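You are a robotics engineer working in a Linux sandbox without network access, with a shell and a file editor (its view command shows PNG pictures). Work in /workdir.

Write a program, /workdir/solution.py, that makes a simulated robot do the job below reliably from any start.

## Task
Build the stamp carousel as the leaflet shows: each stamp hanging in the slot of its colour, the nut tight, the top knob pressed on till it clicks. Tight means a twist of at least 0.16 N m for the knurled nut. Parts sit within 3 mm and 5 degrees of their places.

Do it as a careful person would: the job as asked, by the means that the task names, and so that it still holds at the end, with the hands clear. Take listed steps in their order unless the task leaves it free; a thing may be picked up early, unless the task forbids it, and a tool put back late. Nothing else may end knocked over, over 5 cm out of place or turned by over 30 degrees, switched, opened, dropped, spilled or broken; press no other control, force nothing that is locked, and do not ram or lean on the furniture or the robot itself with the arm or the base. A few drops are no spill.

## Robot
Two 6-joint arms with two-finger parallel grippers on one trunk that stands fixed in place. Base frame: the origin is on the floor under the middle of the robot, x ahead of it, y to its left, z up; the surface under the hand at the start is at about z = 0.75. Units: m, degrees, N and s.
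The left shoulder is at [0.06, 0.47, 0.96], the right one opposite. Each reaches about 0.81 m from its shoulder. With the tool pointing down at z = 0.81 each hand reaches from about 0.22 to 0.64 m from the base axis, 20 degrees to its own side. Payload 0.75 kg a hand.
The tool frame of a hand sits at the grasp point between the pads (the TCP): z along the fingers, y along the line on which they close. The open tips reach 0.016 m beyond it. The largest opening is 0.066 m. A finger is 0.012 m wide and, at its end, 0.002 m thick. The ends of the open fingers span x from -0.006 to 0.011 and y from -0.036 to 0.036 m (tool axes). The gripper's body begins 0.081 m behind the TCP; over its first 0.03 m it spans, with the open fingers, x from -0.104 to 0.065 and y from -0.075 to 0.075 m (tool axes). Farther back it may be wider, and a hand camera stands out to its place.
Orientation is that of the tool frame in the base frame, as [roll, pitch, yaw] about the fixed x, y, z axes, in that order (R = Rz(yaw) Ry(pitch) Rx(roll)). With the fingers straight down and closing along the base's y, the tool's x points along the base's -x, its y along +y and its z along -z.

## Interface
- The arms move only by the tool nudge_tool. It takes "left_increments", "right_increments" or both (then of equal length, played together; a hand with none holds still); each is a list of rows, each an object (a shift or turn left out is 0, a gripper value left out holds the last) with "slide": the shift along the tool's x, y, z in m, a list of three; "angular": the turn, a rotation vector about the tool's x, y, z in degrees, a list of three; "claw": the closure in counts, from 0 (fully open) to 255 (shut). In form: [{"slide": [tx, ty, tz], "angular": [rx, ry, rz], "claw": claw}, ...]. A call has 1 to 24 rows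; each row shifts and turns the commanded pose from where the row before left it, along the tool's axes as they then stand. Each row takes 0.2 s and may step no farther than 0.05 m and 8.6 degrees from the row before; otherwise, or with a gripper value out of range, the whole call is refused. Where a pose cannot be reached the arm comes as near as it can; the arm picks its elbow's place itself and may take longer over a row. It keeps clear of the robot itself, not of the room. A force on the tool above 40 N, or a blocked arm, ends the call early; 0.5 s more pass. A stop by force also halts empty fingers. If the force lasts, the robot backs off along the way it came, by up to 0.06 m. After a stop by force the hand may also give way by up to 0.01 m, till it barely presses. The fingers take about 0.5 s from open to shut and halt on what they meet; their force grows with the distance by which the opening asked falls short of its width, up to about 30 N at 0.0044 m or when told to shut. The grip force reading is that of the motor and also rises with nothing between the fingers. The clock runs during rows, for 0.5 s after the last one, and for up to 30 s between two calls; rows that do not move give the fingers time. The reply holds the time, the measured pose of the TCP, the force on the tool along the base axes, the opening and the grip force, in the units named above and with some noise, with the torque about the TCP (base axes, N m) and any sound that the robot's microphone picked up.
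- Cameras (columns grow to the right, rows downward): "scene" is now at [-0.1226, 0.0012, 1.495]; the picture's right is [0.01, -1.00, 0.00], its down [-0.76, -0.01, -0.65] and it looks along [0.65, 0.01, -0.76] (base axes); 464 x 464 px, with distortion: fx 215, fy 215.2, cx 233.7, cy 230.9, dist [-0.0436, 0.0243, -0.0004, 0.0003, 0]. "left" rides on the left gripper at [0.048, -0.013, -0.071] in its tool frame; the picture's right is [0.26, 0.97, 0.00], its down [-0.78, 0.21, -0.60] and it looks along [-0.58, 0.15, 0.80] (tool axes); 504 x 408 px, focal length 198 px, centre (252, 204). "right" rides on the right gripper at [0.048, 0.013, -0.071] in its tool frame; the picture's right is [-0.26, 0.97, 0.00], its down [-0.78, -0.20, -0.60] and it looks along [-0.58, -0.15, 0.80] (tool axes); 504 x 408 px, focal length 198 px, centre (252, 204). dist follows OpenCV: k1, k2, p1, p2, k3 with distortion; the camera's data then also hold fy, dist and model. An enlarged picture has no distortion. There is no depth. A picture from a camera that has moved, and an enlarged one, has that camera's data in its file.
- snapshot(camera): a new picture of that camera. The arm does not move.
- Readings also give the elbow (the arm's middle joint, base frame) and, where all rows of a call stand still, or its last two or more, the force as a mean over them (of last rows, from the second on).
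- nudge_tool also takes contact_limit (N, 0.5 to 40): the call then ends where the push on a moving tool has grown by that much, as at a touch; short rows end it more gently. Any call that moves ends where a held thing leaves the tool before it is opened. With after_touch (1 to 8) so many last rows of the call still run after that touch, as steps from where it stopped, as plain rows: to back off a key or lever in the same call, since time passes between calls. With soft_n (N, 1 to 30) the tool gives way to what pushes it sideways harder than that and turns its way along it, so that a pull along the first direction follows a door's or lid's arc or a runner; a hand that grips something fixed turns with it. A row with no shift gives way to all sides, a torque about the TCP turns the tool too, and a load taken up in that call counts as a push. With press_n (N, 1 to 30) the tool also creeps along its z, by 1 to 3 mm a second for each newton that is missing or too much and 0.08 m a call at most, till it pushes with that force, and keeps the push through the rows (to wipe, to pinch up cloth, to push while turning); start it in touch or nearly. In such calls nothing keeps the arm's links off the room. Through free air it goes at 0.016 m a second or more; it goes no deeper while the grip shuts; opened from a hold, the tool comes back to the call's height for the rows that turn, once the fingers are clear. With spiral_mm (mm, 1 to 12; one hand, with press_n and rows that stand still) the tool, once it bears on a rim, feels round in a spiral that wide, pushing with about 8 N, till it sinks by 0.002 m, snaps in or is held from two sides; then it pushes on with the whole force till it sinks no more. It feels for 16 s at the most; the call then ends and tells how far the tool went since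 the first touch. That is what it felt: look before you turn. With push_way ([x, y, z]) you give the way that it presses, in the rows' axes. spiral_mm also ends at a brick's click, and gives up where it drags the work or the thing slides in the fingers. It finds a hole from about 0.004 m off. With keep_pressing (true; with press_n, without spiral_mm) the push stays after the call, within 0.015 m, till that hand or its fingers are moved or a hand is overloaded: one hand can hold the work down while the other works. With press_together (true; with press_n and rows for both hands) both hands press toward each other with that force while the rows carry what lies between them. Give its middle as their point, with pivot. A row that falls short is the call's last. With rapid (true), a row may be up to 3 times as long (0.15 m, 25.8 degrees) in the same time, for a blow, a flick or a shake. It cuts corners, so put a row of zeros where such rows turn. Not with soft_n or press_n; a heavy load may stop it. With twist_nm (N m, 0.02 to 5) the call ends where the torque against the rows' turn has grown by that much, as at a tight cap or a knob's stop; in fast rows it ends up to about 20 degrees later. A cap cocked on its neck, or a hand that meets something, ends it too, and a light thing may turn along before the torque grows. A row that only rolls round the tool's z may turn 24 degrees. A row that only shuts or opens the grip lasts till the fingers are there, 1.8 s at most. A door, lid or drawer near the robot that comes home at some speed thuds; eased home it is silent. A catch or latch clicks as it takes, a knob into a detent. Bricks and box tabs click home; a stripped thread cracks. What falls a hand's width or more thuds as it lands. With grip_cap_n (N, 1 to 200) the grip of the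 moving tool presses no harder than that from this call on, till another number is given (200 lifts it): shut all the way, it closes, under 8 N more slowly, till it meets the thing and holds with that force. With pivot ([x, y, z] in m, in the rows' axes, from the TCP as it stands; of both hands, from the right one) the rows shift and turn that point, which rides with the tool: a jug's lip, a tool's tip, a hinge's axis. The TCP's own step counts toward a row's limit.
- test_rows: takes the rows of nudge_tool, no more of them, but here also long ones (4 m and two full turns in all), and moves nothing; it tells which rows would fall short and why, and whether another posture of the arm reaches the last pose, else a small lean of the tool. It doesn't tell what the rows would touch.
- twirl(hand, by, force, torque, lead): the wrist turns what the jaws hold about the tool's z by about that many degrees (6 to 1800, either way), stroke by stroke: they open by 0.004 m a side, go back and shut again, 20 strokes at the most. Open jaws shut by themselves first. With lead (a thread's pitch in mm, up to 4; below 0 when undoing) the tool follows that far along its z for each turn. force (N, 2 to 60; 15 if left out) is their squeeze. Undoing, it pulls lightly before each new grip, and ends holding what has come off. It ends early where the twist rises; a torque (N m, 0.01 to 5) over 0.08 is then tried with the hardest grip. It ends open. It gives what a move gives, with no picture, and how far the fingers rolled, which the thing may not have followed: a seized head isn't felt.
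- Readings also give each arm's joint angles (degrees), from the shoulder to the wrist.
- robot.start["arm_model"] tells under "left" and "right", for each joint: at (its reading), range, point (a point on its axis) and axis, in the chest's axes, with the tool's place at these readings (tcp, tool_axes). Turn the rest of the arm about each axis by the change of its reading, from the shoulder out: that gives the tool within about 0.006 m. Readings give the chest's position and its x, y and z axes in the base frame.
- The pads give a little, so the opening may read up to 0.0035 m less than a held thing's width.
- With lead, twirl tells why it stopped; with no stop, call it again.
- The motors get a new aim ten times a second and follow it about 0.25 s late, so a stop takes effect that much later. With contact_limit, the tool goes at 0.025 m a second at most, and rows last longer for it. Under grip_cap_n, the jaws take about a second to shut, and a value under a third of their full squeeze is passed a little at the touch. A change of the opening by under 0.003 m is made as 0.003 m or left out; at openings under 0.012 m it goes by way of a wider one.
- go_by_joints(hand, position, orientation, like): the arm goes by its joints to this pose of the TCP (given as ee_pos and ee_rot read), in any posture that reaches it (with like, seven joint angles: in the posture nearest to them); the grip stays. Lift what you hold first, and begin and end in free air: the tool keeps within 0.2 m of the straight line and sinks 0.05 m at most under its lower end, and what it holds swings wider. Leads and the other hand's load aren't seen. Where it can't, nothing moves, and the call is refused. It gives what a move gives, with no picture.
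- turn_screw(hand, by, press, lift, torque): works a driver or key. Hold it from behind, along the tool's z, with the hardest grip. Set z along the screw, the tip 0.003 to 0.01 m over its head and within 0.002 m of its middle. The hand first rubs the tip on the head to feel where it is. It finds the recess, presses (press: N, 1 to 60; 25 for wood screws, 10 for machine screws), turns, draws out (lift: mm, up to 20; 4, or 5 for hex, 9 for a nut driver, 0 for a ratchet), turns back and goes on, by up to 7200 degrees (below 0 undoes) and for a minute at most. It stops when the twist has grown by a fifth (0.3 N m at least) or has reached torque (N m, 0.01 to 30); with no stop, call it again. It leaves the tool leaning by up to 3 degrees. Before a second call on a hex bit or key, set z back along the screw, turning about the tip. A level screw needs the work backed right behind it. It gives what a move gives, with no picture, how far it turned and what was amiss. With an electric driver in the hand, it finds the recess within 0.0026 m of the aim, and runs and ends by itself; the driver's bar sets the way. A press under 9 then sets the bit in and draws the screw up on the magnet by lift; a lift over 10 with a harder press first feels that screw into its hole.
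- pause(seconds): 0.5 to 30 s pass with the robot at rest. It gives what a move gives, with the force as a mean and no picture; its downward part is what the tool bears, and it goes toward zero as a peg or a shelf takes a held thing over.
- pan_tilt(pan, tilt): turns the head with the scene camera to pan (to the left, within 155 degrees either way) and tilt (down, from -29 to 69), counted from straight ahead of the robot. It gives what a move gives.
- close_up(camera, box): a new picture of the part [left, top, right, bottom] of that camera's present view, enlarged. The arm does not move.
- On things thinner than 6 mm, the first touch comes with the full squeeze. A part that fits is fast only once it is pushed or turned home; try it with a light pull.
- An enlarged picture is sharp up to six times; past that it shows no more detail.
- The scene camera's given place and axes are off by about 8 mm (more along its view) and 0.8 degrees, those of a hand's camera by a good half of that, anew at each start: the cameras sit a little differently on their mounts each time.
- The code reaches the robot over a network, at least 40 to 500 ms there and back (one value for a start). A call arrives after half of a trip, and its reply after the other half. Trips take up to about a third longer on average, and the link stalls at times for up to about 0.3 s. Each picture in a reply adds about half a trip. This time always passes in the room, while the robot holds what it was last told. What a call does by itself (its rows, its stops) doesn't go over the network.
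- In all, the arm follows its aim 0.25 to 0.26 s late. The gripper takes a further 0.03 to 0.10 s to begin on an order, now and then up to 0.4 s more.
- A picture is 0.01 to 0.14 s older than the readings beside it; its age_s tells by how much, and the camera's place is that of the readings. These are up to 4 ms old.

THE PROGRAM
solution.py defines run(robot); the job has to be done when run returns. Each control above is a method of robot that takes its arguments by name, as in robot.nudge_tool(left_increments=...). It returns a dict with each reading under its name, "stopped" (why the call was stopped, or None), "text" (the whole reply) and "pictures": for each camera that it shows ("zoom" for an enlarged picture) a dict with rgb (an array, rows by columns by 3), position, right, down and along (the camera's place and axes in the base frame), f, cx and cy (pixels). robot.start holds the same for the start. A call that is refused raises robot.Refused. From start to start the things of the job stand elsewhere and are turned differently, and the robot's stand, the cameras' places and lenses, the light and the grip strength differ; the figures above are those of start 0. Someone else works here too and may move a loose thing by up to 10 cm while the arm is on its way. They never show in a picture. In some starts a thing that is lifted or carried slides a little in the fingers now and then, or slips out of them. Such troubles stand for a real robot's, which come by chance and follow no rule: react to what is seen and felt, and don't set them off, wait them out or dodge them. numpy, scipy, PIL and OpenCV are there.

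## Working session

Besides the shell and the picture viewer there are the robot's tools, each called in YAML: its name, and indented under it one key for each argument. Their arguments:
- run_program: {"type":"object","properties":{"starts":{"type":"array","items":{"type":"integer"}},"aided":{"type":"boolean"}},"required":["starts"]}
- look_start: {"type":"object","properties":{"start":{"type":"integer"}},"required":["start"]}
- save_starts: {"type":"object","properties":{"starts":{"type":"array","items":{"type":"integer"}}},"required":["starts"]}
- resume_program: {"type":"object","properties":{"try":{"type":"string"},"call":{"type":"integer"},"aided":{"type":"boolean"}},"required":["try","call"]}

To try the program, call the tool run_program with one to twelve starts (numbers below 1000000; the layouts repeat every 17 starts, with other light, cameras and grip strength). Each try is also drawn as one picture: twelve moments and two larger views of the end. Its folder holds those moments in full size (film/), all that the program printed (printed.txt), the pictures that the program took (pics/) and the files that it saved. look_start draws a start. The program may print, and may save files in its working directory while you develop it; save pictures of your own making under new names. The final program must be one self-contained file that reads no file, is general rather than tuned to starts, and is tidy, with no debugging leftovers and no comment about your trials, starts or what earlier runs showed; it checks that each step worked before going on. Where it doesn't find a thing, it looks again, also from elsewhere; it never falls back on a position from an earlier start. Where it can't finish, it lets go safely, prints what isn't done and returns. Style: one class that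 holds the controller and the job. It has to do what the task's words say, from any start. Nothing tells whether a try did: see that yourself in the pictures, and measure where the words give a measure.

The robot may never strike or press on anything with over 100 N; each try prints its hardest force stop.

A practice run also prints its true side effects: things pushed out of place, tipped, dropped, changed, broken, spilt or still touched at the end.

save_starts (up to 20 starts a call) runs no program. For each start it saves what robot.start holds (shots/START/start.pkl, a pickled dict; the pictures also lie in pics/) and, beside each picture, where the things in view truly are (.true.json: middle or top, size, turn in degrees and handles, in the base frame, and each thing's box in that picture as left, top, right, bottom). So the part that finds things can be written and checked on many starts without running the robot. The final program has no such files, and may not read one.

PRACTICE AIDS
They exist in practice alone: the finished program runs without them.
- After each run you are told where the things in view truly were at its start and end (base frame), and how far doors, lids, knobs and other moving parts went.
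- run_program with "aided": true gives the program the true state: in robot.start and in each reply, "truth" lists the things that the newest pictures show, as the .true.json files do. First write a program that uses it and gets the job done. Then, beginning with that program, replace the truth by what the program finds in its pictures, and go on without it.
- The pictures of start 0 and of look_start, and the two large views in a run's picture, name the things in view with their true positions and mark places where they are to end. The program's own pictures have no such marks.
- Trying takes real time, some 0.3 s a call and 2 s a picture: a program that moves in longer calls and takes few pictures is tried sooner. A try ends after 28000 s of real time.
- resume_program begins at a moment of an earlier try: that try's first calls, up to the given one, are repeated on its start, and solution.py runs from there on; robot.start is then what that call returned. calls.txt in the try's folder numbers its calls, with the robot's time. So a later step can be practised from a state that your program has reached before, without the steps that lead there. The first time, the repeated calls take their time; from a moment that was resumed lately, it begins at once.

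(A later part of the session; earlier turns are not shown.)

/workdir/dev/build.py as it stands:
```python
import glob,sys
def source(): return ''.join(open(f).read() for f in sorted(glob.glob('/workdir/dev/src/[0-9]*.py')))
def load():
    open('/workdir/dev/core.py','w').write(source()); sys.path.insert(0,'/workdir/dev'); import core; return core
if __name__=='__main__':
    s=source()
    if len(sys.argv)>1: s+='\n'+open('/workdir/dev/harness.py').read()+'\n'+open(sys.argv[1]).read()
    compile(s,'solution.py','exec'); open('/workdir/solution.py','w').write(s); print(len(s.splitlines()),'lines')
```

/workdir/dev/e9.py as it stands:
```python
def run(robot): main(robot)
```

```bash
cd /workdir; cat dev/src/70_job*; cat dev/harness.py
```

```text
    # ------------------------------------------------------------------ parts on the post

    def seat_of(self, name):
        """Where a part of the stack comes to rest."""
        below = self.STACK[:self.STACK.index(name)]
        return self.things["foot"].position + UP * (self.DOME * MM + sum(self.shapes[part].height for part in below))

    def tip(self):
        return self.things["foot"].position + UP * self.shapes["foot"].height

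    def shift_foot(self, shift):
        for name, thing in self.things.items():
            if name == "foot" or thing.place in ("post", "slot"):
                self.things[name] = self.moved(thing, shift * [1, 1, 0])

    def foot_stays(self):
        """Whether the scene camera shows the foot where it is thought to be; if not, its new place is noted."""
        parts = [self.things["foot"]] + [self.make_thing(name + " rim", self.seat_of(name)) for name in self.DISCS
                                         if self.things[name].place == "post"]
        view, step = self.look(self.head, self.middle(parts[0]), 0.19), 1.5 * MM
        shifts = self.grid(0.12, step).reshape(-1, 3)
        scores = np.mean([self.evidence(view, part, shifts, step) for part in parts], axis=0)
        if scores.max() < max(scores[np.linalg.norm(shifts, axis=1) < 8 * MM].max() + 0.06, 0.25):
            return True
        self.shift_foot(shifts[scores.argmax()])
        return False

    def worker(self, kind, source, point, least=0):
        """The arm for work at point(arm) and the tilt it needs: the one nearer the source, unless that has to tilt much."""
        tilts = {arm.name: self.tilt_for(arm, kind, point(arm), least) for arm in self.arms}
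        arm = self.nearer(source)
        if tilts[arm.name] > max(self.EASY_TILT, min(tilts.values()) + 6):
            arm = self.other(arm)
        return arm, tilts[arm.name]

    def find_tip(self, arm, tilt):
        """The post's flat top as this arm's camera sees it from two sides, found along with the uppermost part."""
        views, post = [], self.make_thing("post", self.tip(), "foot")
        self.open_to(arm, self.OPENING)
        for aside in (0.02, -0.02):
            pose = self.pose(arm, post.position + UP * 0.03, self.bare(tilt, 16 * MM))
            self.travel(arm, self.within_reach(arm, self.shifted(pose, pose.rotation[:, 1] * aside)))
            views.append(self.close_look(arm, post, 0.014))
        parts = [post] + [self.things[name] for name in self.STACK[3:] if self.things[name].place == "post"][-1:]
        shifts = np.vstack([self.grid(10 * MM, MM / 2).reshape(-1, 3) + UP * rise * MM for rise in (-3, -1.5, 0, 1.5, 3)])
        top = post.position + np.vstack([self.circle(radius * MM, 0)[0] for radius in (1, 2.2)])
        scores = sum(self.evidence(view, part, shifts, MM / 2, True) for view, part in product(views, parts))
        scores -= 0.3 * sum(self.mottle(view, top + shifts[:, None]) for view in views)
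        fits = [self.fit(views, self.moved(post, shifts[k]), (2, 2, 1), reaches=(0.7, 0.5, 0.5)) for k in np.argsort(-scores)[:4]]
        post = max(fits, key=lambda fit: self.explained(views, fit))
        if post.quality < 0.22:
            raise RuntimeError("the post is not where it was")
        self.shift_foot(post.position - self.tip())
        return post.position

    def enter(self, arm, tip, depth):
        """Turns the held part down over the tip of the post, feeling around if it does not go on."""
        self.travel(arm, self.pose(arm, tip + UP * 8 * MM, arm.held, 15), margin=0.012)
        if not self.foot_stays():
            raise RuntimeError("the foot has moved")
        around = [radius * np.array([np.cos(angle), np.sin(angle), 0]) for radius, count in ((0, 2), (1.2, 6), (2.4, 9))
                  for angle in np.arange(count) * 2 * np.pi / count]
        for offset in around:
            point = tip + offset * MM
            self.measure_hold(arm)
            self.move(arm, self.pose(arm, point + UP * 3 * MM, arm.held, 15), pace=4 * MM, tolerance=(0.5, 1.5))
            poses = [self.pose(arm, point + UP * height, arm.held, turn)
                     for height, turn in zip(np.linspace(2 * MM, -depth, 8), np.linspace(12, -15, 8))]
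            self.follow(arm, poses)
            miss = self.measure_hold(arm).position - tip
            if miss[2] < -depth / 2 and np.hypot(*miss[:2]) < 5 * MM:
                return point
            self.move(arm, self.pose(arm, point + UP * 5 * MM, arm.held), pace=4 * MM)
        raise RuntimeError(f"the {arm.held.thing.name} does not go onto the post")

    def find_on_post(self, arm, name, tilt):
        """Looks for a part on the post, at its seat and above. Returns how far above its seat it is, or None."""
        thing, seat = self.things[name], self.seat_of(name)
        guess = Record(**{**vars(thing), "position": seat, "rotation": self.upright(thing.rotation)})
        self.open_to(arm, self.OPENING)
        self.travel(arm, self.viewpoint(arm, self.middle(guess), max(tilt, 20), 0, 0.08, 0.018))
        view = self.close_look(arm, guess, 0.02)
        heights, fits = np.arange(0, min(self.tip()[2] - seat[2], 0.06) + 4 * MM, 2 * MM), []
        for radius in (2 * MM, 10 * MM):
            best = max((self.search([view], self.moved(guess, UP * height), radius, yaws=self.yaws(guess))
                        for height in heights), key=lambda trial: trial.score)
            fits.append(self.fit([view], best, (1, 1, 3), (2, 2, 3 * (name in self.DISCS))))
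            if fits[0].quality > 0.6:
                break
        found = self.likeliest([view], fits)
        if found.quality < 0.4:
            thing.place = "lost"
            return None
        self.shift_foot(found.position - seat)
        found.place, self.things[name] = "post", found
        return found.position[2] - seat[2]

    def bring(self, name, depth):
        """Fetches a part of the stack and starts it on the post. Returns the arm, its tilt and the post's tip."""
        self.ready(name)
        if np.hypot(*(self.things[name].position - self.tip())[:2]) < 0.015:
            self.shift_foot(self.things[name].position - self.tip())
            raise RuntimeError(f"the {name} is on the post already")
        arm, tilt = self.worker(name, self.things[name].position, lambda arm: self.tip() + UP * 8 * MM)
        tip = self.find_tip(arm, tilt)
        self.fetch(arm, name, tilt)
        return arm, tilt, self.enter(arm, tip, depth)

    def height_on_post(self, name):
        """How far above its seat a part is that was last seen at the post, or None if it is not on it."""
        thing = self.things[name]
        if np.hypot(*(thing.position - self.tip())[:2]) > 0.02:
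            return None
        arm = self.nearer(self.tip())
        return self.find_on_post(arm, name, self.tilt_for(arm, thing.kind, self.seat_of(name)))

    def thread(self, name, stop=0.0):
        """Puts a part over the post and lets it down to its seat, or to stop metres above."""
        if name == "large disc":
            self.make_room(self.things["foot"].position, self.DISCS[name].rim * MM, name, self.right)
        height = self.height_on_post(name)
        if height is None or height > stop + 6 * MM:
            arm, tilt, tip = self.bring(name, 7 * MM)
            palm = (arm.held.point[2] + 0.074) / -arm.held.up[2]
            bottom = max(self.seat_of(name)[2] + (stop - 3 * MM if stop else MM), tip[2] - palm)
            self.move(arm, self.pose(arm, np.r_[tip[:2], bottom], arm.held), pace=6 * MM)
            self.release(arm, "post", max(tip[2] + 0.03 - bottom - self.shapes[name].height, 0.03))
            self.things[name].position = self.seat_of(name)
            height = self.find_on_post(arm, name, tilt)
        if height is None or height > stop + 6 * MM:
            raise RuntimeError(f"the {name} is not down on the post")

    def twist(self, arm):
        """The torque with which the wrist turns the held part clockwise about the vertical."""
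        axis = self.reading(arm)[1][:, 2]
        return np.dot(self.state[arm.name + "_torque"], axis) / axis[2]

    def stroke(self, arm, hold, path, first, last, push=0.0):
        """Turns the hand about the vertical from first to last, with the hold at the point path(turn)."""
        turns = np.linspace(first, last, int(abs(last - first) / (4 if push else 8)) + 2)[1:]
        self.follow(arm, [self.pose(arm, path(turn), hold, turn) for turn in turns], push=push)

    def tighten(self, name):
        """Puts the nut on and screws it down, stroke by stroke, until the wrist feels it go tight."""
        self.thread(name, self.THREAD * MM)
        arm, nut = self.nearer(self.tip()), self.things[name]
        sweep = 75 if self.tilt_for(arm, name, nut.position) == 0 else 45
        grip = self.grip(name, self.tilt_for(arm, name, nut.position + UP * 5 * MM, turn=sweep))
        width, home, twists = self.GRIPS[name][0] * MM + self.PLAY, nut.position, []
        self.open_to(arm, width)
        self.travel(arm, self.within_reach(arm, self.pose(arm, nut.position + UP * 0.025, grip, sweep)))
        for _ in range(int(self.THREAD / self.PITCH * 360 / sweep)):
            nut = self.confirm([self.close_look(arm, nut)], nut, 3 * MM) or self.lose(self.things[name])
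            self.shift_foot(nut.position - self.tip())
            self.things[name] = nut
            self.move(arm, self.pose(arm, nut.position - UP * MM, grip, sweep), pace=4 * MM, tolerance=(1.2, 2.5))
            self.open_to(arm, 0)
            if not self.grips(arm, nut):
                raise RuntimeError("the fingers do not get hold of the nut")
            tight = self.screw(arm, nut, home, sweep, twists)
            self.open_to(arm, width)
            if tight:
                self.move(arm, self.within_reach(arm, self.shifted(self.present(arm, grip.point), UP * 0.03)))
                if nut.position[2] > self.seat_of(name)[2] + 4 * MM:
                    raise RuntimeError("the nut jams above its seat")
                return
            nut = self.moved(nut, -UP * self.PITCH * MM * sweep / 180)
            self.stroke(arm, grip, lambda _: nut.position, -sweep, sweep)
        raise RuntimeError("the nut does not go tight")

    def screw(self, arm, nut, home, sweep, twists):
        """One stroke with the nut in the fingers, which also keeps the foot from creeping away from home.

        Notes the twists that it feels and returns whether the last three were those of a tight nut.
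        """
        hold = self.hold_on(arm, nut)
        start = self.present(arm, hold.point).point
        way = np.clip((home - nut.position) / 2, -6 * MM, 6 * MM) * [1, 1, 0] - UP * self.PITCH * MM * sweep / 180

        def rise(count):
            return min(twists[-count:]) - min(np.median(twists[:12]), 0.1) if len(twists) >= count else 0

        turn, tight = sweep, False
        while turn > -sweep and not tight:
            snug = rise(1) > self.TIGHT / 2
            step = min(4 if rise(1) >= self.TIGHT else 8 if snug else 15, turn + sweep)
            self.stroke(arm, hold, lambda at: start + way * (sweep - at) / (2 * sweep), turn, turn - step, 10 if snug else 4)
            turn -= step
            twists.append(self.twist(arm))
            tight = rise(3) >= self.TIGHT
        self.follow(arm, [self.present(arm, hold.point)], rest=1)
        return tight

    def press_on(self, name):
        """Puts the knob on the post and presses harder and harder until it clicks."""
        height = self.height_on_post(name)
        if height is None or not self.clicked:
            self.clicked = False
            if height is None:
                arm, tilt, _ = self.bring(name, 4 * MM)
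            else:
                arm = self.nearer(self.tip())
                tilt = self.tilt_for(arm, name, self.tip())
                self.pick(arm, name, tilt, 0)
            spot = arm.held.thing.position[:2]
            for push in (4, 8, 12, 16, 20, 24, 28, 32):
                if not self.clicked:
                    self.follow(arm, [self.pose(arm, np.r_[spot, arm.held.thing.position[2]], arm.held)], 4, push)
            self.release(arm, "post", 0.04)
            height = self.find_on_post(arm, name, tilt)
        if height is None or height > 6 * MM or not self.clicked:
            raise RuntimeError(f"the {name} has not clicked on")

    # ------------------------------------------------------------------ stamps

    def hanging(self, disc, slot, radius=None):
        """Where the base of a stamp is that hangs in a slot, at its seat or radius mm from the post."""
        return self.slot_point(disc, slot, radius or self.DISCS[disc.kind].seat) - UP * self.SHOULDER * MM

    def shoulder_of(self, stamp):
        """The middle of the underside of a stamp's cap."""
        return stamp.position + stamp.rotation[:, 2] * self.SHOULDER * MM

    def bearing_of(self, arm, disc, slot):
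        """The angle in degrees from the side of the disc that faces the arm to a slot, anticlockwise."""
        way, front = self.hanging(disc, slot) - disc.position, arm.shoulder - disc.position
        return np.angle(complex(*way[:2]) / complex(*front[:2]), deg=True)

    def turn_disc(self, disc):
        """Notes a new pose of a disc, and of the stamps that hang in it."""
        before, self.things[disc.name] = self.things[disc.name], disc
        turn = disc.rotation @ before.rotation.T
        for colour in self.DISCS[disc.name].colours:
            stamp = self.things[colour]
            if stamp.place == "slot":
                stamp.position = disc.position + turn @ (stamp.position - before.position)
                stamp.rotation = turn @ stamp.rotation

    def measure_disc(self, view, name):
        """Finds a disc on the post in a picture, and notes how it has turned and where the foot is."""
        known = self.things[name]
        for radius in (7 * MM, 0.025):
            guesses = known, self.search([view], known, radius, yaws=self.yaws(known))
            disc = self.likeliest([view], [self.fit([view], guess, (3, 3, 1), (2, 2, 3)) for guess in guesses])
            if disc.quality > 0.5:
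                break
        if disc.quality < 0.35:
            raise RuntimeError(f"the {name} is not in its place")
        self.name_slots([view], disc)
        self.shift_foot(disc.position - known.position)
        self.turn_disc(disc)
        return disc

    def check_slots(self, arm, name, tilt):
        """Looks at a disc from above. Returns the slots whose stamps are missing or off their seats."""
        centre, model = self.things[name].position, self.DISCS[name]
        front = self.unit((arm.shoulder - centre) * [1, 1, 0])
        self.open_to(arm, self.OPENING)
        for turn in (0, 35):
            self.travel(arm, self.viewpoint(arm, centre + front * 0.025, tilt, turn, 0.1, 0.02))
            view = self.close_look(arm, self.things[name], 0.012)
            disc, missed = self.measure_disc(view, name), []
            for slot, colour in enumerate(model.colours):
< truncated lines 265-307 >
...ay([0, 2.5, -2.5]) * MM:
            self.travel(arm, self.shifted(at(model.rim + 20), UP * 0.045), margin=0.01)
            self.measure_disc(self.close_look(arm, self.things[name]), name)
            if abs(self.bearing_of(arm, self.things[name], slot)) > 60:
                raise RuntimeError(f"the {name} has turned")
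            self.measure_hold(arm)
            self.move(arm, at(model.rim + 20))
            self.move(arm, at(model.rim + 8), pace=5 * MM, tolerance=(0.8, 2))
            self.move(arm, at(model.rim - 6), pace=3 * MM)
            if np.hypot(*(self.measure_hold(arm).position - self.things[name].position)[:2]) < (model.rim - 2) * MM:
                return
            self.move(arm, at(model.rim + 20), pace=5 * MM)
        raise RuntimeError(f"the {colour} stamp does not go into its slot")

    def hang(self, name):
        """Sees to the open slot that is nearest to the arm. Returns whether all six stamps are on their seats."""
        model, centre = self.DISCS[name], self.seat_of(name) + UP * (self.PLATE - self.SHOULDER) * MM + UP * self.LIFT
        arm, tilt = self.worker("stamp", self.stock, lambda arm: centre + self.unit(
            (arm.shoulder - centre) * [1, 1, 0]) * 0.75 * model.seat * MM, least=8)
        open_slots = self.check_slots(arm, name, tilt)
        if not open_slots:
            return True
        bearings = [self.bearing_of(arm, self.things[name], slot) for slot in range(6)]
        slot = min(open_slots, key=lambda slot: abs(bearings[slot]))
        rest = [other for other in open_slots if other != slot]
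        if abs(bearings[slot]) > 42:
            rest, way = [slot], np.sign(bearings[slot])
            slot = max((other for other in range(6) if abs(bearings[other]) <= 42), key=lambda other: way * bearings[other])
        if self.things[model.colours[slot]].place == "slot":
            self.pick(arm, model.colours[slot], tilt, 3 * MM)
        else:
            self.slide_in(arm, name, slot, tilt)
        disc, angle = self.things[name], 0
        if rest:
            ahead = min((((other - slot + 2.5) % 6 - 2.5) for other in rest), key=abs)
            angle = -np.sign(ahead) * 30 - self.bearing_of(arm, disc, slot)
        self.swing(arm, disc, slot, angle)
        return False

    def make_room(self, centre, radius, spared, taker):
        """Moves aside the loose parts that reach into a circle at the height of the hanging stamps."""
        for name in list(self.things):
            if self.things[name].place == "desk" and name not in ("foot", spared):
                x, y, reach, top = self.cylinders(self.things[name]).T
                if np.any((np.hypot(x - centre[0], y - centre[1]) < reach + radius + 4 * MM) & (top > max(centre[2], 0.776) - 4 * MM)):
                    self.shift_aside(name, taker, 8)

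    # ------------------------------------------------------------------ the job

    def recover(self):
        """Empties the hands safely after a step has gone wrong."""
        for arm in self.arms:
            if arm.held:
                self.empty(arm)
            elif self.tool(arm)[0][2] < self.DESK + self.shapes["foot"].height + 0.03:
                self.open_to(arm, min(arm.width + self.PLAY, self.OPENING) if arm.width > 0.01 else 0.03)
                self.move(arm, self.within_reach(arm, self.shifted(self.present(arm, np.zeros(3)), UP * 0.04)))
        for arm in self.arms:
            self.park(arm)
        if self.done:
            self.foot_stays()

    def empty(self, arm):
        """Leaves the held part on the post or in a slot if it is there, and else on a free spot of the desk."""
        thing = arm.held.thing
        aside = np.hypot(*(thing.position - self.tip())[:2])
        discs = [self.things[name] for name, model in self.DISCS.items() if thing.name in model.colours]
        if not self.grips(arm, thing):
            self.release(arm, "lost", 0.04)
        elif aside < 5 * MM and thing.position[2] < self.tip()[2] - 3 * MM:
            self.release(arm, "lost", self.tip()[2] + 0.03 - thing.position[2])
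        elif discs and aside < (self.DISCS[discs[0].name].rim - 3) * MM and thing.position[2] < discs[0].position[2]:
            self.release(arm, "slot", 0.03)
        else:
            if discs and thing.position[2] < discs[0].position[2] and aside < (self.DISCS[discs[0].name].rim + 19) * MM:
                outward = self.unit((thing.position - self.tip()) * [1, 1, 0])
                self.move(arm, self.shifted(self.present(arm, arm.held.point), outward * 0.022))
            tilt = int(np.degrees(np.arctan2(-arm.held.up[0], -arm.held.up[2])))
            spot = self.free_spot(thing, 0.7 * arm.shoulder[1], [(arm, np.clip(tilt, 0, 30))])
            self.put_down(arm, spot, None if -10 < tilt < 45 else 0)

    def attempt(self, step, name, tries=7):
        """Runs a step, and again after putting things right whenever it goes wrong."""
        for left in range(tries, 0, -1):
            try:
                if left < tries:
                    self.recover()
                return step(name)
            except self.troubles as trouble:
                self.note(trouble)
                if left == 1:
                    raise

    @staticmethod
    def note(trouble):
        print(f"Trouble: {trouble}.")

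    def fill(self, name):
        if not any(self.attempt(self.hang, name) for _ in range(20)):
            raise RuntimeError(f"the stamps do not stay in the {name}")

    def prepare(self, _):
        self.things, self.trays, self.pegs = {}, [], []
        for eye in (*self.arms, self.head):
            eye.errors[:] = 0
        for arm in self.arms:
            self.anchor(arm)
        self.calibrate()
        self.find_small_parts()
        self.survey = []

    def work(self):
        """Goes through the leaflet's steps, and says which of them are left if one cannot be done."""
        steps = [("find", self.prepare, "parts", 3), ("thread", self.thread, "short sleeve", 7),
                 ("thread", self.thread, "large disc", 7), ("fill", self.fill, "large disc", 1),
                 ("thread", self.thread, "long sleeve", 7), ("thread", self.thread, "small disc", 7),
                 ("fill", self.fill, "small disc", 1), ("thread", self.thread, "washer", 7),
                 ("tighten", self.tighten, "nut", 7), ("press on", self.press_on, "knob", 7)]
        try:
            for _, *step in steps[self.done:]:
                self.attempt(*step)
                self.done += 1
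            print("The carousel is built.")
        except self.troubles:
            print("Not done:", "; ".join(f"{verb} the {name}" for verb, _, name, _ in steps[self.done:]))
        try:
            self.attempt(lambda _: self.recover(), "hands", 3)
        except self.troubles:
            print("The hands could not be put away.")

import pickle as _pk, time as _time, os as _os, traceback as _tb, glob as _glob
np.set_printoptions(suppress=True,precision=1,linewidth=200)
class Logged:
    """dev only: logs every call"""
    def __init__(s,robot):
        s.r=robot; s.start=robot.start; s.Refused=robot.Refused; s.n=0; s.f=open('calls.pkl','wb'); s.put('start',{},robot.start)
    def put(s,name,kw,r):
        d={k:v for k,v in r.items() if k!='pictures'}
        d['pictures']={c:{k:(cv2.imencode('.png',v)[1] if k=='rgb' else v) for k,v in p.items()} for c,p in r.get('pictures',{}).items()}
        _pk.dump((name,kw,d),s.f); s.f.flush()
    def __getattr__(s,name):
        def f(**kw):
            s.n+=1
            try: r=getattr(s.r,name)(**kw)
            except s.Refused as e:
                _pk.dump((name,kw,{'refused':str(e)}),s.f); log('REFUSED',name,e); raise
            s.put(name,kw,r)
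            x=[l for l in r['text'].split('\n') if not l.startswith(('clock','left_','right_','chest','head','left joints','right joints','pictures'))]
            x=[l for l in x if not l.startswith('stops so far')]
            if x and name not in('snapshot','close_up'): log('TEXT',name,x)
            return r
        return f
_L={}
def log(*a):
    with open('log.txt','a') as f: print(_L['r'].n if 'r' in _L else 0,*a,file=f)
def _overlay(J,view,things,tag):
    im=(255*(view.rgb/255.)**.7).astype(np.uint8)
    for t in things:
        P,_=J.contour(view,t); ok=J.visible(view,t,P)
        for (u,v),o in zip(J.project(view,P),ok):
            if 0<=u<im.shape[1] and 0<=v<im.shape[0]: im[int(v),int(u)]=(0,255,0) if o else (255,0,0)
    cv2.putText(im,'%d %s'%(_L['r'].n,tag),(4,14),0,.5,(255,255,0)); _os.makedirs('dbg',exist_ok=True); cv2.imwrite('dbg/%04d_%s.jpg'%(_L['r'].n,tag.replace(' ','_')),im[...,::-1],[1,92])
def lean(R): return np.degrees(R[:2,2])
class Dev(StampCarousel):
    seen=[]
    def look(s,*a,**k):
        s.last=super().look(*a,**k); s.seen=s.seen[-20:] if len(s.seen)>60 and 0 else s.seen; s.seen.append(s.last); s.seen[:-4]=[None]*len(s.seen[:-4]); return s.last
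    def confirm(s,views,thing,*a,**k):
        f=super().confirm(views,thing,*a,**k)
        log('confirm',thing.name,*(('q%.2f'%f.quality,(f.position-thing.position)/MM,lean(f.rotation),'yaw %.1f'%np.degrees(s.angle_of(f.rotation@thing.rotation.T)[2])) if f else ('NONE',)))
        for i,v in enumerate(views[-2:]): _overlay(s,v,[f or thing],'confirm%d %s'%(i,thing.name))
        return f
    def inspect(s,g,again=True):
        f=super().inspect(g,again); V=s.seen[-2:]
        log('inspect',g.name,s.middle(g)/MM,*(('q%.2f m%.2f'%(f.quality,f.quality-s.mismatch(V,f)),s.middle(f)/MM,f.position[2]/MM//.1/10,'axis',f.rotation[:,2]*100) if f else ('NONE',)))
        for i,v in enumerate(V): _overlay(s,v,[f or g],'inspect%d %s'%(i,g.name))
        return f
    def check_colour(s,view,t):
        names=[n for n,x in s.things.items() if x.kind=='stamp']; c=s.unlike(s.shade([view],t),names); o=np.argsort(c)
        log('colour',t.name,'%.2f'%c[names.index(t.name)],[(names[k],round(c[k],2)) for k in o[:2]].__repr__().replace('np.float64','')); return super().check_colour(view,t)
    def measure_hold(s,arm,needed=True):
        h=arm.held; p,u=h.point.copy(),h.up.copy()
        try: f=super().measure_hold(arm,needed); log('hold',arm.name,f.name,'q%.2f'%f.quality,'w%.1f'%(arm.width/MM),h.point/MM,'d',(h.point-p)/MM,np.degrees(np.cross(u,h.up))); return f
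        finally: _overlay(s,s.last,[h.thing],'hold '+h.thing.name)
    def settle(s,arm,pose,tol):
        n=_L['r'].n; m=s.miss(arm,pose); r=super().settle(arm,pose,tol); log('  settle',m/MM,'->',s.miss(arm,pose)/MM,_L['r'].n-n); return r
    def move(s,arm,pose,*a,**k):
        r=super().move(arm,pose,*a,**k)
        if not k.get('tolerance'): log('  move',pose.point/MM,s.miss(arm,pose)/MM,'F',np.array(s.state[arm.name+'_ft_force']))
        return r
    def pick(s,arm,name,tilt,*a,**k): log('PICK',arm.name,name,tilt,s.things[name].position/MM); return super().pick(arm,name,tilt,*a,**k)
    def save(s,tag=''):
        pass
        d={k:v for k,v in vars(s).items() if k not in("robot","shapes","last","seen","troubles","studied")}
        sv=d.pop('survey'); _pk.dump(d,open('state_%04d.pkl'%(_L['r'].n),'wb')); log('SAVE',tag,'t=%.0f cpu=%.0f'%(s.state['clock'],_time.process_time()))
def begin(robot,state=None):
    r=_L['r']=Logged(robot)
    if state is None: return Dev(r)
    J=Dev.__new__(Dev); vars(J).update(_pk.load(open(state,'rb'))); J.robot=r; J.troubles=(RuntimeError,ValueError,LookupError,cv2.error,r.Refused); J.failed_grasps=[]; J.survey=[]; J.studied=[]; J.shapes={k:J.make_shape(k) for k in J.PARTS}; J.shapes['tray']=J.make_tray(); r.n=int(state[-8:-4]); return J
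def _wrap(name,fmt=lambda r:''):
    def f(s,*a,**k):
        log('>'+name,*[(x.name if hasattr(x,'name') else (x/MM if isinstance(x,np.ndarray) else x)) for x in a if not isinstance(x,(list,)) and not callable(x) and (hasattr(x,'name') or not isinstance(x,Record))])
        r=getattr(StampCarousel,name)(s,*a,**k); t=fmt(r)
        if t!='': log('<'+name,t)
        return r
    setattr(Dev,name,f)
for _n in('find','stand_up','shift_aside','put_down','slide_in','swing','recover','empty','enter','scan'): _wrap(_n)
_wrap('find_on_post',lambda r:'none' if r is None else '%.1f'%(r/MM)); _wrap('foot_stays',str); _wrap('check_slots',str); _wrap('find_tip',lambda r:str(r/MM)); _wrap('free_spot',lambda r:str(r/MM))
def _attempt(s,step,name,*a):
    if s.done: s.save('before %s %s'%(step.__name__,name))
    return StampCarousel.attempt(s,step,name,*a)
Dev.attempt=_attempt
def _note(s,t): log('TROUBLE',t,'|',' '.join('%s:%d'%(f.name,f.lineno) for f in _tb.extract_tb(t.__traceback__)[1:] if f.name!='f'))
Dev.note=_note
def _twist(s,arm): r=StampCarousel.twist(s,arm); log('   twist %.2f roll %.0f'%(r,np.degrees(arm.q[5]))); return r
Dev.twist=_twist
def _fop(s,arm,name,tilt):
    r=StampCarousel.find_on_post(s,arm,name,tilt); t=s.things[name]; log('on_post',name,'none' if r is None else '%.1f'%(r/MM),'q%.2f'%t.quality,lean(t.rotation)); _overlay(s,s.last,[t],'post '+name); return r
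Dev.find_on_post=_fop
def _cs(s,arm,name,tilt):
    r=StampCarousel.check_slots(s,arm,name,tilt); d=s.things[name]; C=s.DISCS[name].colours; H=[(k,s.things[c]) for k,c in enumerate(C) if s.things[c].place=='slot']
    log('slots',arm.name,tilt,r,[(t.name,int(s.bearing_of(arm,d,k)),round(float(t.quality),2),round(float(np.hypot(*(s.shoulder_of(t)-s.slot_point(d,k,s.DISCS[name].seat))[:2])/MM),1)) for k,t in H]); _overlay(s,s.last,[d]+[t for k,t in H],'slots'); return r
Dev.check_slots=_cs
def main(robot,state=None):
    J=begin(robot,state)
    try: J.work()
    except Exception: log('CRASH',_tb.format_exc()); print('CRASH',_tb.format_exc()[-300:])
    J.save('end'); _overlay(J,J.look(J.head,J.tip()-UP*.08,.11),[],'end')
def _cc(s,S):
    for e in (*s.arms,s.head): m=np.array([x.miss/MM for x in S if x.view.eye is e]); log('CAL',e.name,len(m),int((m<1).sum()),'med %.2f p90 %.2f'%(np.median(m),np.percentile(m,90)) if len(m) else '',np.degrees(e.errors[:6]) if e is not s.head else '')
    StampCarousel.check_calibration(s,S)
Dev.check_calibration=_cc
def _md(s,view,name):
    t=s.things[name]
    try:
        f=StampCarousel.measure_disc(s,view,name); log('disc',name,'q%.2f'%f.quality,(f.position-t.position)/MM,lean(f.rotation),'yaw %.1f'%np.degrees(s.angle_of(f.rotation@t.rotation.T)[2])); return f
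    finally: _overlay(s,view,[s.things[name]],'disc')
Dev.measure_disc=_md
def _ft(s,arm,tilt):
    t=s.tip()
    try: r=StampCarousel.find_tip(s,arm,tilt); log('tip',arm.name,tilt,r/MM,(r-t)/MM); return r
    finally: _overlay(s,s.last,[s.make_thing('post',s.tip(),'foot')],'tip')
Dev.find_tip=_ft
def _ftr(s):
    StampCarousel.find_trays(s); log('TRAYS',[(t.position/MM,round(float(t.quality),2)) for t in s.trays])
Dev.find_trays=_ftr
def _gr(s,arm,thing,pose,*a):
    log('grasp',arm.name,thing.name,'room %.1f'%(s.grasp_room(arm,thing,pose)/MM),'z',pose.rotation[:,2]*100,'axis',thing.rotation[:,2]*100); return StampCarousel.grasp(s,arm,thing,pose,*a)
Dev.grasp=_gr
```

```bash
cd /workdir; sed -n 258,312p dev/src/70_job.py; python3 dev/build.py dev/e9.py; nproc
```

```text
        front = self.unit((arm.shoulder - centre) * [1, 1, 0])
        self.open_to(arm, self.OPENING)
        for turn in (0, 35):
            self.travel(arm, self.viewpoint(arm, centre + front * 0.025, tilt, turn, 0.1, 0.02))
            view = self.close_look(arm, self.things[name], 0.012)
            disc, missed = self.measure_disc(view, name), []
            for slot, colour in enumerate(model.colours):
                if self.things[colour].place in ("slot", "lost") and abs(self.bearing_of(arm, disc, slot)) < 100:
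                    seat, stamp = self.slot_point(disc, slot, model.seat), self.make_thing("stamp", UP, colour, "slot")
                    stamp.position, stamp.rotation = seat - disc.rotation[:, 2] * self.SHOULDER * MM, disc.rotation
                    outward = self.unit(self.slot_point(disc, slot, model.rim) - seat)
                    guesses = [self.search([view], self.moved(stamp, outward * out * MM), 2 * MM) for out in range(0, 16, 3)]
                    stamp = self.fit([view], max(guesses, key=lambda guess: guess.score), (2, 2, 0.5))
                    if stamp.quality - self.mismatch([view], stamp) > 0.35:
                        self.things[colour] = stamp
                    elif self.things[colour].place == "slot":
                        missed.append(self.things[colour])
            if not missed:
                break
        for stamp in missed:
            stamp.place = "lost"
        stamps = [self.things[colour] for colour in model.colours]
        return [slot for slot, stamp in enumerate(stamps) if stamp.place != "slot"
                or np.hypot(*(self.shoulder_of(stamp) - self.slot_point(disc, slot, model.seat))[:2]) > 2 * MM]

    def swing(self, arm, disc, slot, angle):
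        """Takes the held stamp to the end of its slot, turns the disc with it by angle degrees and sets it down."""
        seat, poses, turned = self.DISCS[disc.name].seat, [], Record(**vars(disc))
        self.move(arm, self.pose(arm, self.hanging(disc, slot, seat - 1) + UP * self.LIFT, arm.held), pace=3 * MM)
        for share in np.linspace(0, 1, int(abs(angle) / 6) + 2):
            turned.rotation = disc.rotation @ self.spin(UP * angle * DEG * share)
            poses.append(self.pose(arm, self.hanging(turned, slot, seat - 0.7) + UP * self.LIFT, arm.held))
        self.follow(arm, poses, rest=1)
        self.turn_disc(turned)
        self.move(arm, self.shifted(poses[-1], -UP * (self.LIFT + MM)), pace=2 * MM)
        self.release(arm, "slot", 0.03)
        stamp = self.things[self.DISCS[disc.name].colours[slot]]
        stamp.position, stamp.rotation = self.hanging(turned, slot), np.eye(3)

    def slide_in(self, arm, name, slot, tilt):
        """Fetches a slot's stamp and brings its neck into the mouth of the slot."""
        model = self.DISCS[name]
        colour = model.colours[slot]
        self.make_room(self.hanging(self.things[name], slot, model.rim + 20), self.shapes["stamp"].radius + 2 * MM, colour, arm)
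        self.fetch(arm, colour, tilt)

        def at(radius):
            return self.pose(arm, self.hanging(self.things[name], slot, radius) + UP * lift, arm.held)

        for lift in self.LIFT + np.array([0, 2.5, -2.5]) * MM:
            self.travel(arm, self.shifted(at(model.rim + 20), UP * 0.045), margin=0.01)
            self.measure_disc(self.close_look(arm, self.things[name]), name)
            if abs(self.bearing_of(arm, self.things[name], slot)) > 60:
                raise RuntimeError(f"the {name} has turned")
            self.measure_hold(arm)
2148 lines
2
```

run_program:
  starts: [129,130,132,133]

```text
start 129: the program ran to its end; ended at 2040 s after 1122 calls; force stops 0; side effects: none; picture: runs/038_start129/film.png
truly, at the start (base frame, m): carousel foot middle [0.449, 0.148, 0.839], turned -63.0 degrees; short sleeve middle [0.54, -0.232, 0.773], turned -153.0 degrees; large slotted disc middle [0.43, 0.509, 0.764], turned -89.0 degrees; knob stamp middle [0.452, -0.154, 0.781], turned -90.0 degrees; knob stamp middle [0.368, 0.029, 0.781], turned -53.0 degrees; knob stamp middle [0.51, -0.099, 0.781], turned -16.0 degrees; knob stamp middle [0.438, -0.047, 0.781], turned -6.0 degrees; knob stamp middle [0.394, -0.154, 0.781], turned 58.0 degrees; knob stamp middle [0.511, 0.013, 0.781], turned 95.0 degrees; long sleeve middle [0.487, -0.239, 0.78], turned 128.0 degrees; small slotted disc middle [0.432, 0.342, 0.764], turned -89.0 degrees; knob stamp middle [0.367, -0.098, 0.781], turned 23.0 degrees; knob stamp middle [0.511, -0.043, 0.781], turned -53.0 degrees; knob stamp middle [0.433, 0.028, 0.781], turned -21.0 degrees; knob stamp middle [0.51, -0.155, 0.781], turned 21.0 degrees; knob stamp middle [0.452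, -0.098, 0.781], turned 58.0 degrees
truly, at the end (base frame, m): carousel foot middle [0.448, 0.149, 0.839], turned -65.0 degrees; large slotted disc middle [0.449, 0.149, 0.814], turned -68.0 degrees; knob stamp middle [0.471, 0.093, 0.802], turned 134.0 degrees; knob stamp middle [0.427, 0.204, 0.802], turned -4.0 degrees; knob stamp middle [0.389, 0.157, 0.802], turned 79.0 degrees; knob stamp middle [0.412, 0.102, 0.802], turned -136.0 degrees; small slotted disc middle [0.448, 0.148, 0.884], turned 168.0 degrees; knob stamp middle [0.405, 0.157, 0.872], turned 40.0 degrees; knob stamp middle [0.419, 0.115, 0.872], turned 19.0 degrees; knob stamp middle [0.462, 0.106, 0.872], turned 29.0 degrees; knob stamp middle [0.492, 0.138, 0.872], turned -142.0 degrees; knob stamp middle [0.479, 0.181, 0.872], turned -50.0 degrees; knob stamp middle [0.435, 0.19, 0.872], turned 113.0 degrees; thrust collar middle [0.448, 0.148, 0.898], turned 151.0 degrees; knurled nut middle [0.448, 0.149, 0.911], turned -15.0 degrees; top knob middle [0.448, 0.149, 0.932], turned 2.0 degrees
The carousel is built.

start 130: the program ran to its end; ended at 1754 s after 979 calls; force stops 0; side effects: none; picture: runs/038_start130/film.png
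truly, at the start (base frame, m): carousel foot middle [0.392, 0.121, 0.839], turned 160.0 degrees; short sleeve middle [0.238, -0.343, 0.768], turned -75.0 degrees; large slotted disc middle [0.426, 0.514, 0.764], turned 8.0 degrees; knob stamp middle [0.355, -0.213, 0.781], turned -90.0 degrees; knob stamp middle [0.273, -0.299, 0.781], turned -17.0 degrees; knob stamp middle [0.425, -0.157, 0.781], turned 78.0 degrees; knob stamp middle [0.355, -0.101, 0.781], turned 21.0 degrees; knob stamp middle [0.306, -0.237, 0.781], turned -41.0 degrees; knob stamp middle [0.413, -0.045, 0.781], turned 95.0 degrees; long sleeve middle [0.472, -0.212, 0.775], turned -109.0 degrees; small slotted disc middle [0.398, 0.344, 0.764], turned -91.0 degrees; knob stamp middle [0.297, -0.157, 0.781], turned -90.0 degrees; knob stamp middle [0.413, -0.101, 0.781], turned -53.0 degrees; knob stamp middle [0.355, -0.045, 0.781], turned -16.0 degrees; knob stamp middle [0.413, -0.213, 0.781], turned 21.0 degrees; knob stamp middle [0.282, 0.008, 0.776], turned -167.0 degrees
truly, at the end (base frame, m): carousel foot middle [0.391, 0.121, 0.839], turned 158.0 degrees; large slotted disc middle [0.391, 0.122, 0.814], turned 29.0 degrees; knob stamp middle [0.393, 0.181, 0.802], turned -113.0 degrees; knob stamp middle [0.34, 0.153, 0.802], turned 39.0 degrees; knob stamp middle [0.339, 0.094, 0.802], turned 29.0 degrees; knob stamp middle [0.389, 0.062, 0.802], turned -29.0 degrees; small slotted disc middle [0.391, 0.122, 0.884], turned -33.0 degrees; knob stamp middle [0.429, 0.099, 0.872], turned 37.0 degrees; knob stamp middle [0.431, 0.143, 0.872], turned 144.0 degrees; knob stamp middle [0.394, 0.166, 0.872], turned -133.0 degrees; knob stamp middle [0.354, 0.146, 0.872], turned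 -14.0 degrees; knob stamp middle [0.351, 0.102, 0.872], turned -173.0 degrees; knob stamp middle [0.389, 0.078, 0.872], turned -56.0 degrees; thrust collar middle [0.391, 0.122, 0.898], turned -179.0 degrees; knurled nut middle [0.391, 0.121, 0.911], turned -90.0 degrees; top knob middle [0.391, 0.121, 0.932], turned -124.0 degrees
The carousel is built.

start 132: the program ran to its end; ended at 1713 s after 979 calls; force stops 0; side effects: none; picture: runs/038_start132/film.png
truly, at the start (base frame, m): carousel foot middle [0.46, -0.018, 0.839], turned -103.0 degrees; short sleeve middle [0.495, -0.357, 0.773], turned 34.0 degrees; large slotted disc middle [0.442, 0.333, 0.764], turned -101.0 degrees; knob stamp middle [0.378, -0.323, 0.781], turned 30.0 degrees; knob stamp middle [0.44, -0.324, 0.781], turned -156.0 degrees; knob stamp middle [0.349, -0.186, 0.781], turned -138.0 degrees; knob stamp middle [0.405, -0.201, 0.781], turned 21.0 degrees; knob stamp middle [0.402, -0.252, 0.781], turned -158.0 degrees; knob stamp middle [0.336, -0.134, 0.781], turned -105.0 degrees; long sleeve middle [0.375, -0.452, 0.775], turned 13.0 degrees; small slotted disc middle [0.446, 0.154, 0.764], turned 155.0 degrees; knob stamp middle [0.346, -0.236, 0.781], turned 166.0 degrees; knob stamp middle [0.526, -0.174, 0.776], turned -153.0 degrees; knob stamp middle [0.405, -0.145, 0.781], turned -16.0 degrees; knob stamp middle [0.463, -0.459, 0.776], turned -91.0 degrees; knob stamp middle [0.457, -0.202, 0.781], turned -130.0 degrees
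truly, at the end (base frame, m): carousel foot middle [0.461, -0.028, 0.839], turned -155.0 degrees; large slotted disc middle [0.462, -0.028, 0.814], turned -95.0 degrees; knob stamp middle [0.457, -0.088, 0.802], turned 124.0 degrees; knob stamp middle [0.468, 0.031, 0.802], turned -79.0 degrees; knob stamp middle [0.413, 0.006, 0.802], turned 168.0 degrees; knob stamp middle [0.408, -0.053, 0.802], turned -162.0 degrees; small slotted disc middle [0.461, -0.029, 0.884], turned 21.0 degrees; knob stamp middle [0.503, -0.013, 0.872], turned -66.0 degrees; knob stamp middle [0.469, 0.015, 0.872], turned 45.0 degrees; knob stamp middle [0.427, -0.001, 0.872], turned -61.0 degrees; knob stamp middle [0.42, -0.045, 0.872], turned -104.0 degrees; knob stamp middle [0.454, -0.073, 0.872], turned -113.0 degrees; knob stamp middle [0.496, -0.057, 0.872], turned 20.0 degrees; thrust collar middle [0.461, -0.029, 0.898], turned 7.0 degrees; knurled nut middle [0.461, -0.028, 0.911], turned 178.0 degrees; top knob middle [0.461, -0.028, 0.932], turned 28.0 degrees
The carousel is built.

start 133: the program ran to its end; ended at 2597 s after 1269 calls; force stops 0; side effects: none; picture: runs/038_start133/film.png
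truly, at the start (base frame, m): carousel foot middle [0.539, 0.21, 0.839], turned 158.0 degrees; short sleeve middle [0.439, -0.251, 0.768], turned 156.0 degrees; large slotted disc middle [0.476, 0.587, 0.764], turned -81.0 degrees; knob stamp middle [0.455, -0.113, 0.781], turned -90.0 degrees; knob stamp middle [0.579, 0.031, 0.776], turned 89.0 degrees; knob stamp middle [0.513, -0.057, 0.781], turned -16.0 degrees; knob stamp middle [0.459, 0.017, 0.781], turned -136.0 degrees; knob stamp middle [0.343, -0.253, 0.776], turned 132.0 degrees; knob stamp middle [0.513, 0.055, 0.781], turned 95.0 degrees; long sleeve middle [0.339, -0.204, 0.775], turned 109.0 degrees; small slotted disc middle [0.474, 0.428, 0.764], turned -161.0 degrees; knob stamp middle [0.397, -0.057, 0.781], turned -90.0 degrees; knob stamp middle [0.513, -0.001, 0.781], turned -53.0 degrees; knob stamp middle [0.457, 0.069, 0.781], turned -13.0 degrees; knob stamp middle [0.45, -0.192, 0.781], turned -27.0 degrees; knob stamp middle [0.455, -0.057, 0.781], turned 58.0 degrees
truly, at the end (base frame, m): carousel foot middle [0.537, 0.212, 0.839], turned 155.0 degrees; large slotted disc middle [0.537, 0.211, 0.814], turned -60.0 degrees; knob stamp middle [0.567, 0.159, 0.802], turned 129.0 degrees; knob stamp middle [0.508, 0.263, 0.802], turned -3.0 degrees; knob stamp middle [0.477, 0.212, 0.802], turned 167.0 degrees; knob stamp middle [0.507, 0.159, 0.802], turned -130.0 degrees; small slotted disc middle [0.537, 0.212, 0.884], turned -122.0 degrees; knob stamp middle [0.513, 0.173, 0.872], turned 55.0 degrees; knob stamp middle [0.559, 0.172, 0.872], turned 143.0 degrees; knob stamp middle [0.582, 0.21, 0.872], turned -121.0 degrees; knob stamp middle [0.561, 0.249, 0.872], turned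 -46.0 degrees; knob stamp middle [0.517, 0.251, 0.872], turned 80.0 degrees; knob stamp middle [0.492, 0.213, 0.872], turned -64.0 degrees; thrust collar middle [0.537, 0.212, 0.898], turned 68.0 degrees; knurled nut middle [0.537, 0.212, 0.911], turned -70.0 degrees; top knob middle [0.537, 0.212, 0.932], turned 93.0 degrees
The carousel is built.
```

```bash
cd /workdir; for r in runs/038_*; do echo == $r; grep -E "TROUBLE|CRASH|TRAYS|>find |>stand_up|>shift_aside|REFUSED" $r/log.txt | cut -c1-220; done
```

```text
== runs/038_start129
79 TRAYS [(array([ 454.9, -118.8,  750. ]), 0.74), (array([438.3, 431. , 750. ]), 0.82)]
111 >shift_aside short sleeve left 0
212 >shift_aside red left 8
283 >shift_aside yellow left 8
357 >shift_aside blue left 8
406 >shift_aside long sleeve left 0
483 >shift_aside gray left 8
530 >shift_aside brown left 8
602 >shift_aside teal left 8
705 >shift_aside washer left 0
753 >stand_up nut
771 >find nut
782 >shift_aside nut left 0
1069 >shift_aside knob left 0
== runs/038_start130
79 TRAYS [(array([ 351.9, -179.5,  750. ]), 0.83), (array([404.4, 431.4, 750. ]), 0.77)]
111 >shift_aside short sleeve left 0
352 >shift_aside long sleeve left 0
587 >shift_aside washer left 0
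641 >shift_aside nut left 0
929 >shift_aside knob left 0
== runs/038_start132
79 TRAYS [(array([ 414.7, -268.8,  750. ]), 0.73), (array([429.3, 262.7, 750. ]), 0.78)]
552 >shift_aside washer right 19
== runs/038_start133
78 TRAYS [(array([454.5, -79.6, 750. ]), 0.72), (array([494.2, 508.7, 750. ]), 0.8)]
126 >shift_aside short sleeve left 4
231 >shift_aside red left 8
275 >shift_aside orange left 8
318 >shift_aside yellow left 8
368 TROUBLE the green is not where it was | hang:1928 slide_in:1892 fetch:1590 pick:2088 pick:1388 lose:1378
376 >find green
403 >stand_up green
422 >find green
427 >shift_aside green left 8
476 >shift_aside blue left 8
529 >shift_aside long sleeve left 6
687 >shift_aside brown left 8
793 >shift_aside washer left 2
849 >find nut
884 >stand_up nut
908 >find nut
920 >shift_aside nut left 2
1212 >shift_aside knob left 2
```

View /workdir/runs/038_start133/film.png

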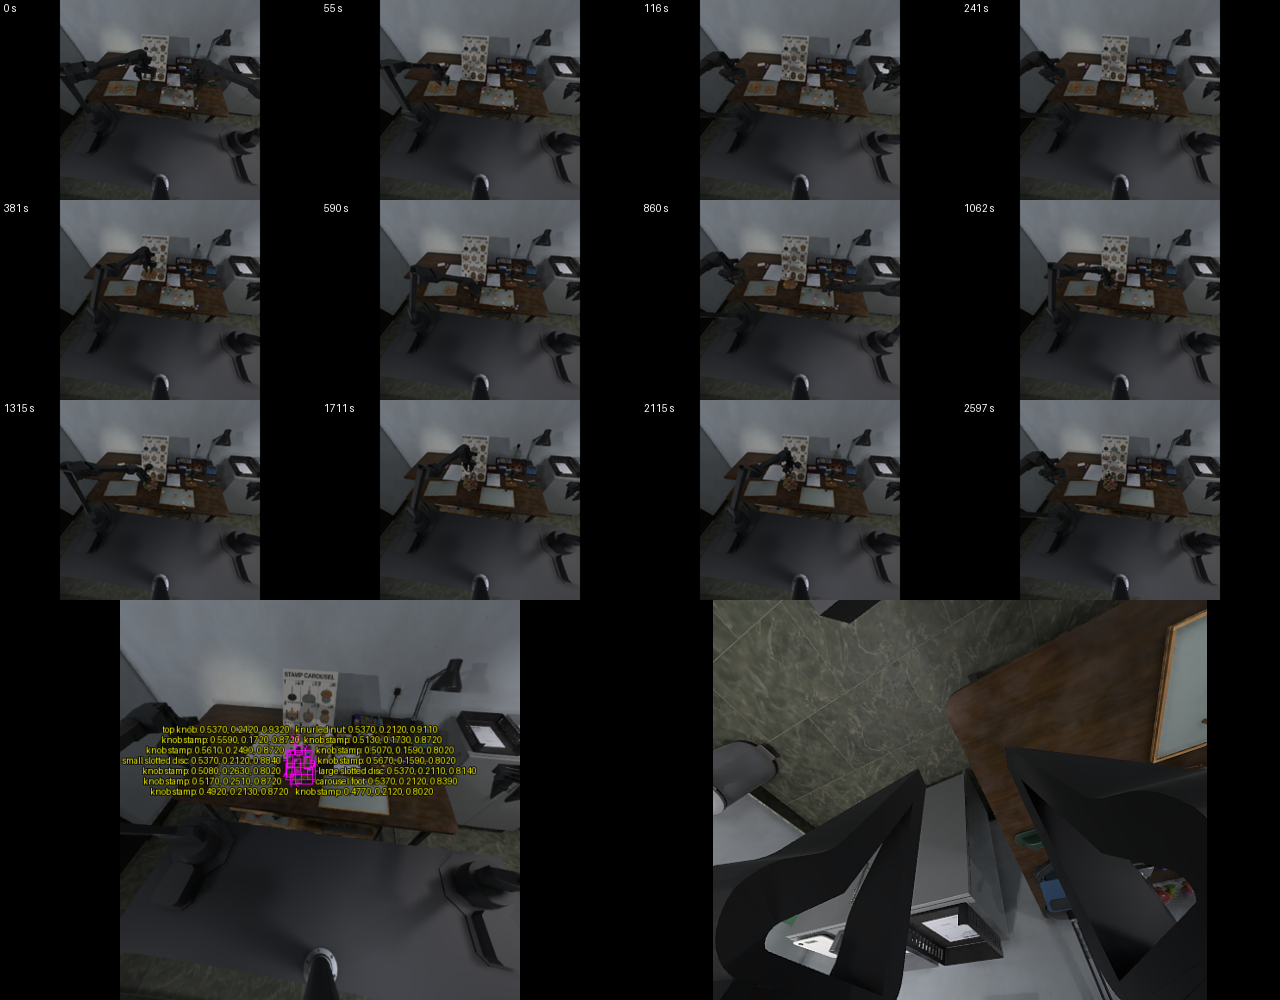

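```bash
cd /workdir; for r in runs/037_* runs/038_*; do echo $r $(ls -l --time-style=+%H:%M:%S $r/calls.pkl $r/film.png | awk '{print $6}') $(ls -l --time-style=+%H:%M:%S $r/dbg | sed -n 2p | awk '{print $6}') $(ls $r/pics | wc -l) $(grep SAVE $r/log.txt | tail -1); done; du -sh runs; df -h /workdir | tail -1; uptime; ps aux --sort=-%cpu | head -5
```

```text
runs/037_start120 01:08:34 00:00:00 00:48:28 314 564 SAVE end t=999 cpu=46
runs/037_start121 01:45:28 00:00:00 00:49:06 458 1003 SAVE end t=1744 cpu=65
runs/037_start123 01:28:18 00:00:00 00:48:57 514 913 SAVE end t=1864 cpu=67
runs/037_start124 01:53:24 00:00:00 00:49:10 492 1080 SAVE end t=2019 cpu=72
runs/037_start126 01:12:13 00:00:00 00:49:14 676 690 SAVE end t=1287 cpu=77
runs/037_start127 01:52:44 00:00:00 00:48:56 482 1019 SAVE end t=2116 cpu=74
runs/038_start129 03:04:49 00:00:00 02:07:49 520 1121 SAVE end t=2039 cpu=94
runs/038_start130 02:59:05 00:00:00 02:07:52 460 978 SAVE end t=1754 cpu=89
runs/038_start132 03:01:26 00:00:00 02:07:47 448 978 SAVE end t=1712 cpu=79
runs/038_start133 03:20:41 00:00:00 02:08:00 606 1268 SAVE end t=2596 cpu=141
5.2G	runs
/dev/vda        252G  7.5G   74G  10% /
 03:25:27 up 13:02,  0 users,  load average: 0.01, 0.03, 0.00
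USER       PID %CPU %MEM    VSZ   RSS TTY      STAT START   TIME COMMAND
root         1  0.4  0.3  67988 15124 ?        S<Ll Dec27   3:23 /process_api --firecracker-init --addr 0.0.0.0:2024 --max-ws-buffer-size 32768 --block-local-connections --log-vsock-port 5002 --control-vsock-port 5001 --listen-vsock-port 2024 --tcp-readiness-only --auth-required
root        51  0.3  0.0      0     0 ?        S    Dec27   2:22 [kswapd0]
root      6454  0.2  0.0      0     0 ?        I    Dec27   1:13 [kdamond.0]
```

```bash
cd /workdir; cat dev/L.sh; dev/L.sh 038_start133 345 430 200 | grep -v -E " move | settle " | head -80
```

```text
#!/bin/bash
# L.sh run from to
awk -v a=${2:-0} -v b=${3:-99999} '$1+0>=a && $1+0<=b' runs/$1/log.txt | sed 's/  */ /g' | cut -c1-${4:-170}
348 hold left yellow q0.83 w20.4 [ 8.4 0. 57.9] d [-1.9 0. -0.7] [-0.2 -0.2 0. ]
350 disc large disc q0.81 [ 0.1 -0.1 -0.1] [1.5 3.7] yaw -0.0
351 hold left yellow q0.79 w20.4 [ 8.5 -0. 57.6] d [ 0.1 -0. -0.4] [-0. -0.1 0. ]
356 hold left yellow q0.82 w20.4 [ 8.5 -0.1 57.5] d [ 0. -0.1 -0.1] [ 0.1 -0. -0. ]
356 >swing left large disc 2 -61.057395997356416
362 SAVE before hang large disc t=717 cpu=58
365 disc large disc q0.84 [ 0. -0. 0.1] [2.3 2.1] yaw -0.4
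365 slots left 8 [3, 4] [('red', -149, 0.89, 0.5), ('orange', -89, 0.92, 0.8), ('yellow', -30, 0.96, 0.7), ('purple', 150, 0.71, 0.5)]
365 >slide_in left large disc 3 8
365 PICK left green 8 [460.6 13. 755.1]
368 confirm green NONE
368 TROUBLE the green is not where it was | hang:1928 slide_in:1892 fetch:1590 pick:2088 pick:1388 lose:1378
368 >recover
372 >foot_stays
373 <foot_stays True
376 disc large disc q0.86 [ 0. 0.2 -0.1] [2.3 2.1] yaw -0.0
376 slots left 8 [3, 4] [('red', -149, 0.89, 0.5), ('orange', -89, 0.93, 0.8), ('yellow', -30, 0.96, 0.7), ('purple', 150, 0.71, 0.5)]
376 >slide_in left large disc 3 8
376 >find green
381 inspect green [460.6 13. 781.1] NONE
381 >scan [ 310.6 -137. ] [610.6 163. ]
403 inspect green [506.3 -76.8 766.7] q0.70 m0.65 [506.2 -77. 767.2] 768.8 axis [ 43.8 -89.7 -6.3]
403 >stand_up green
403 >free_spot green -0.282
406 <free_spot [ 446.1 -112. 755. ]
410 confirm green q0.72 [-0.5 -0.2 0.1] [ 25.7 -51.1] yaw 0.6
410 grasp right green room 8.1 z [-18.5 38. -90.6] axis [ 44.8 -89.2 -5.3]
415 hold right green q0.60 w20.9 [46.2 1.5 27.2] d [1.3 1.5 0.2] [-0.3 0. 0.6]
415 >put_down right [ 446.1 -112. 755. ] 59.56
418 hold right green q0.68 w20.9 [45.8 1.7 27.8] d [-0.3 0.1 0.6] [-0.5 -1.7 1.2]
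422 >find green
427 inspect green [ 447.9 -110.5 781.7] q0.87 m0.85 [ 445.8 -111.4 781.1] 755.0 axis [ 0. -0. 100.]
427 >shift_aside green left 8
427 >free_spot green 0.04
430 <free_spot [398.1 6. 755. ]
430 PICK right green 4 [ 445.8 -111.4 755.1]
```

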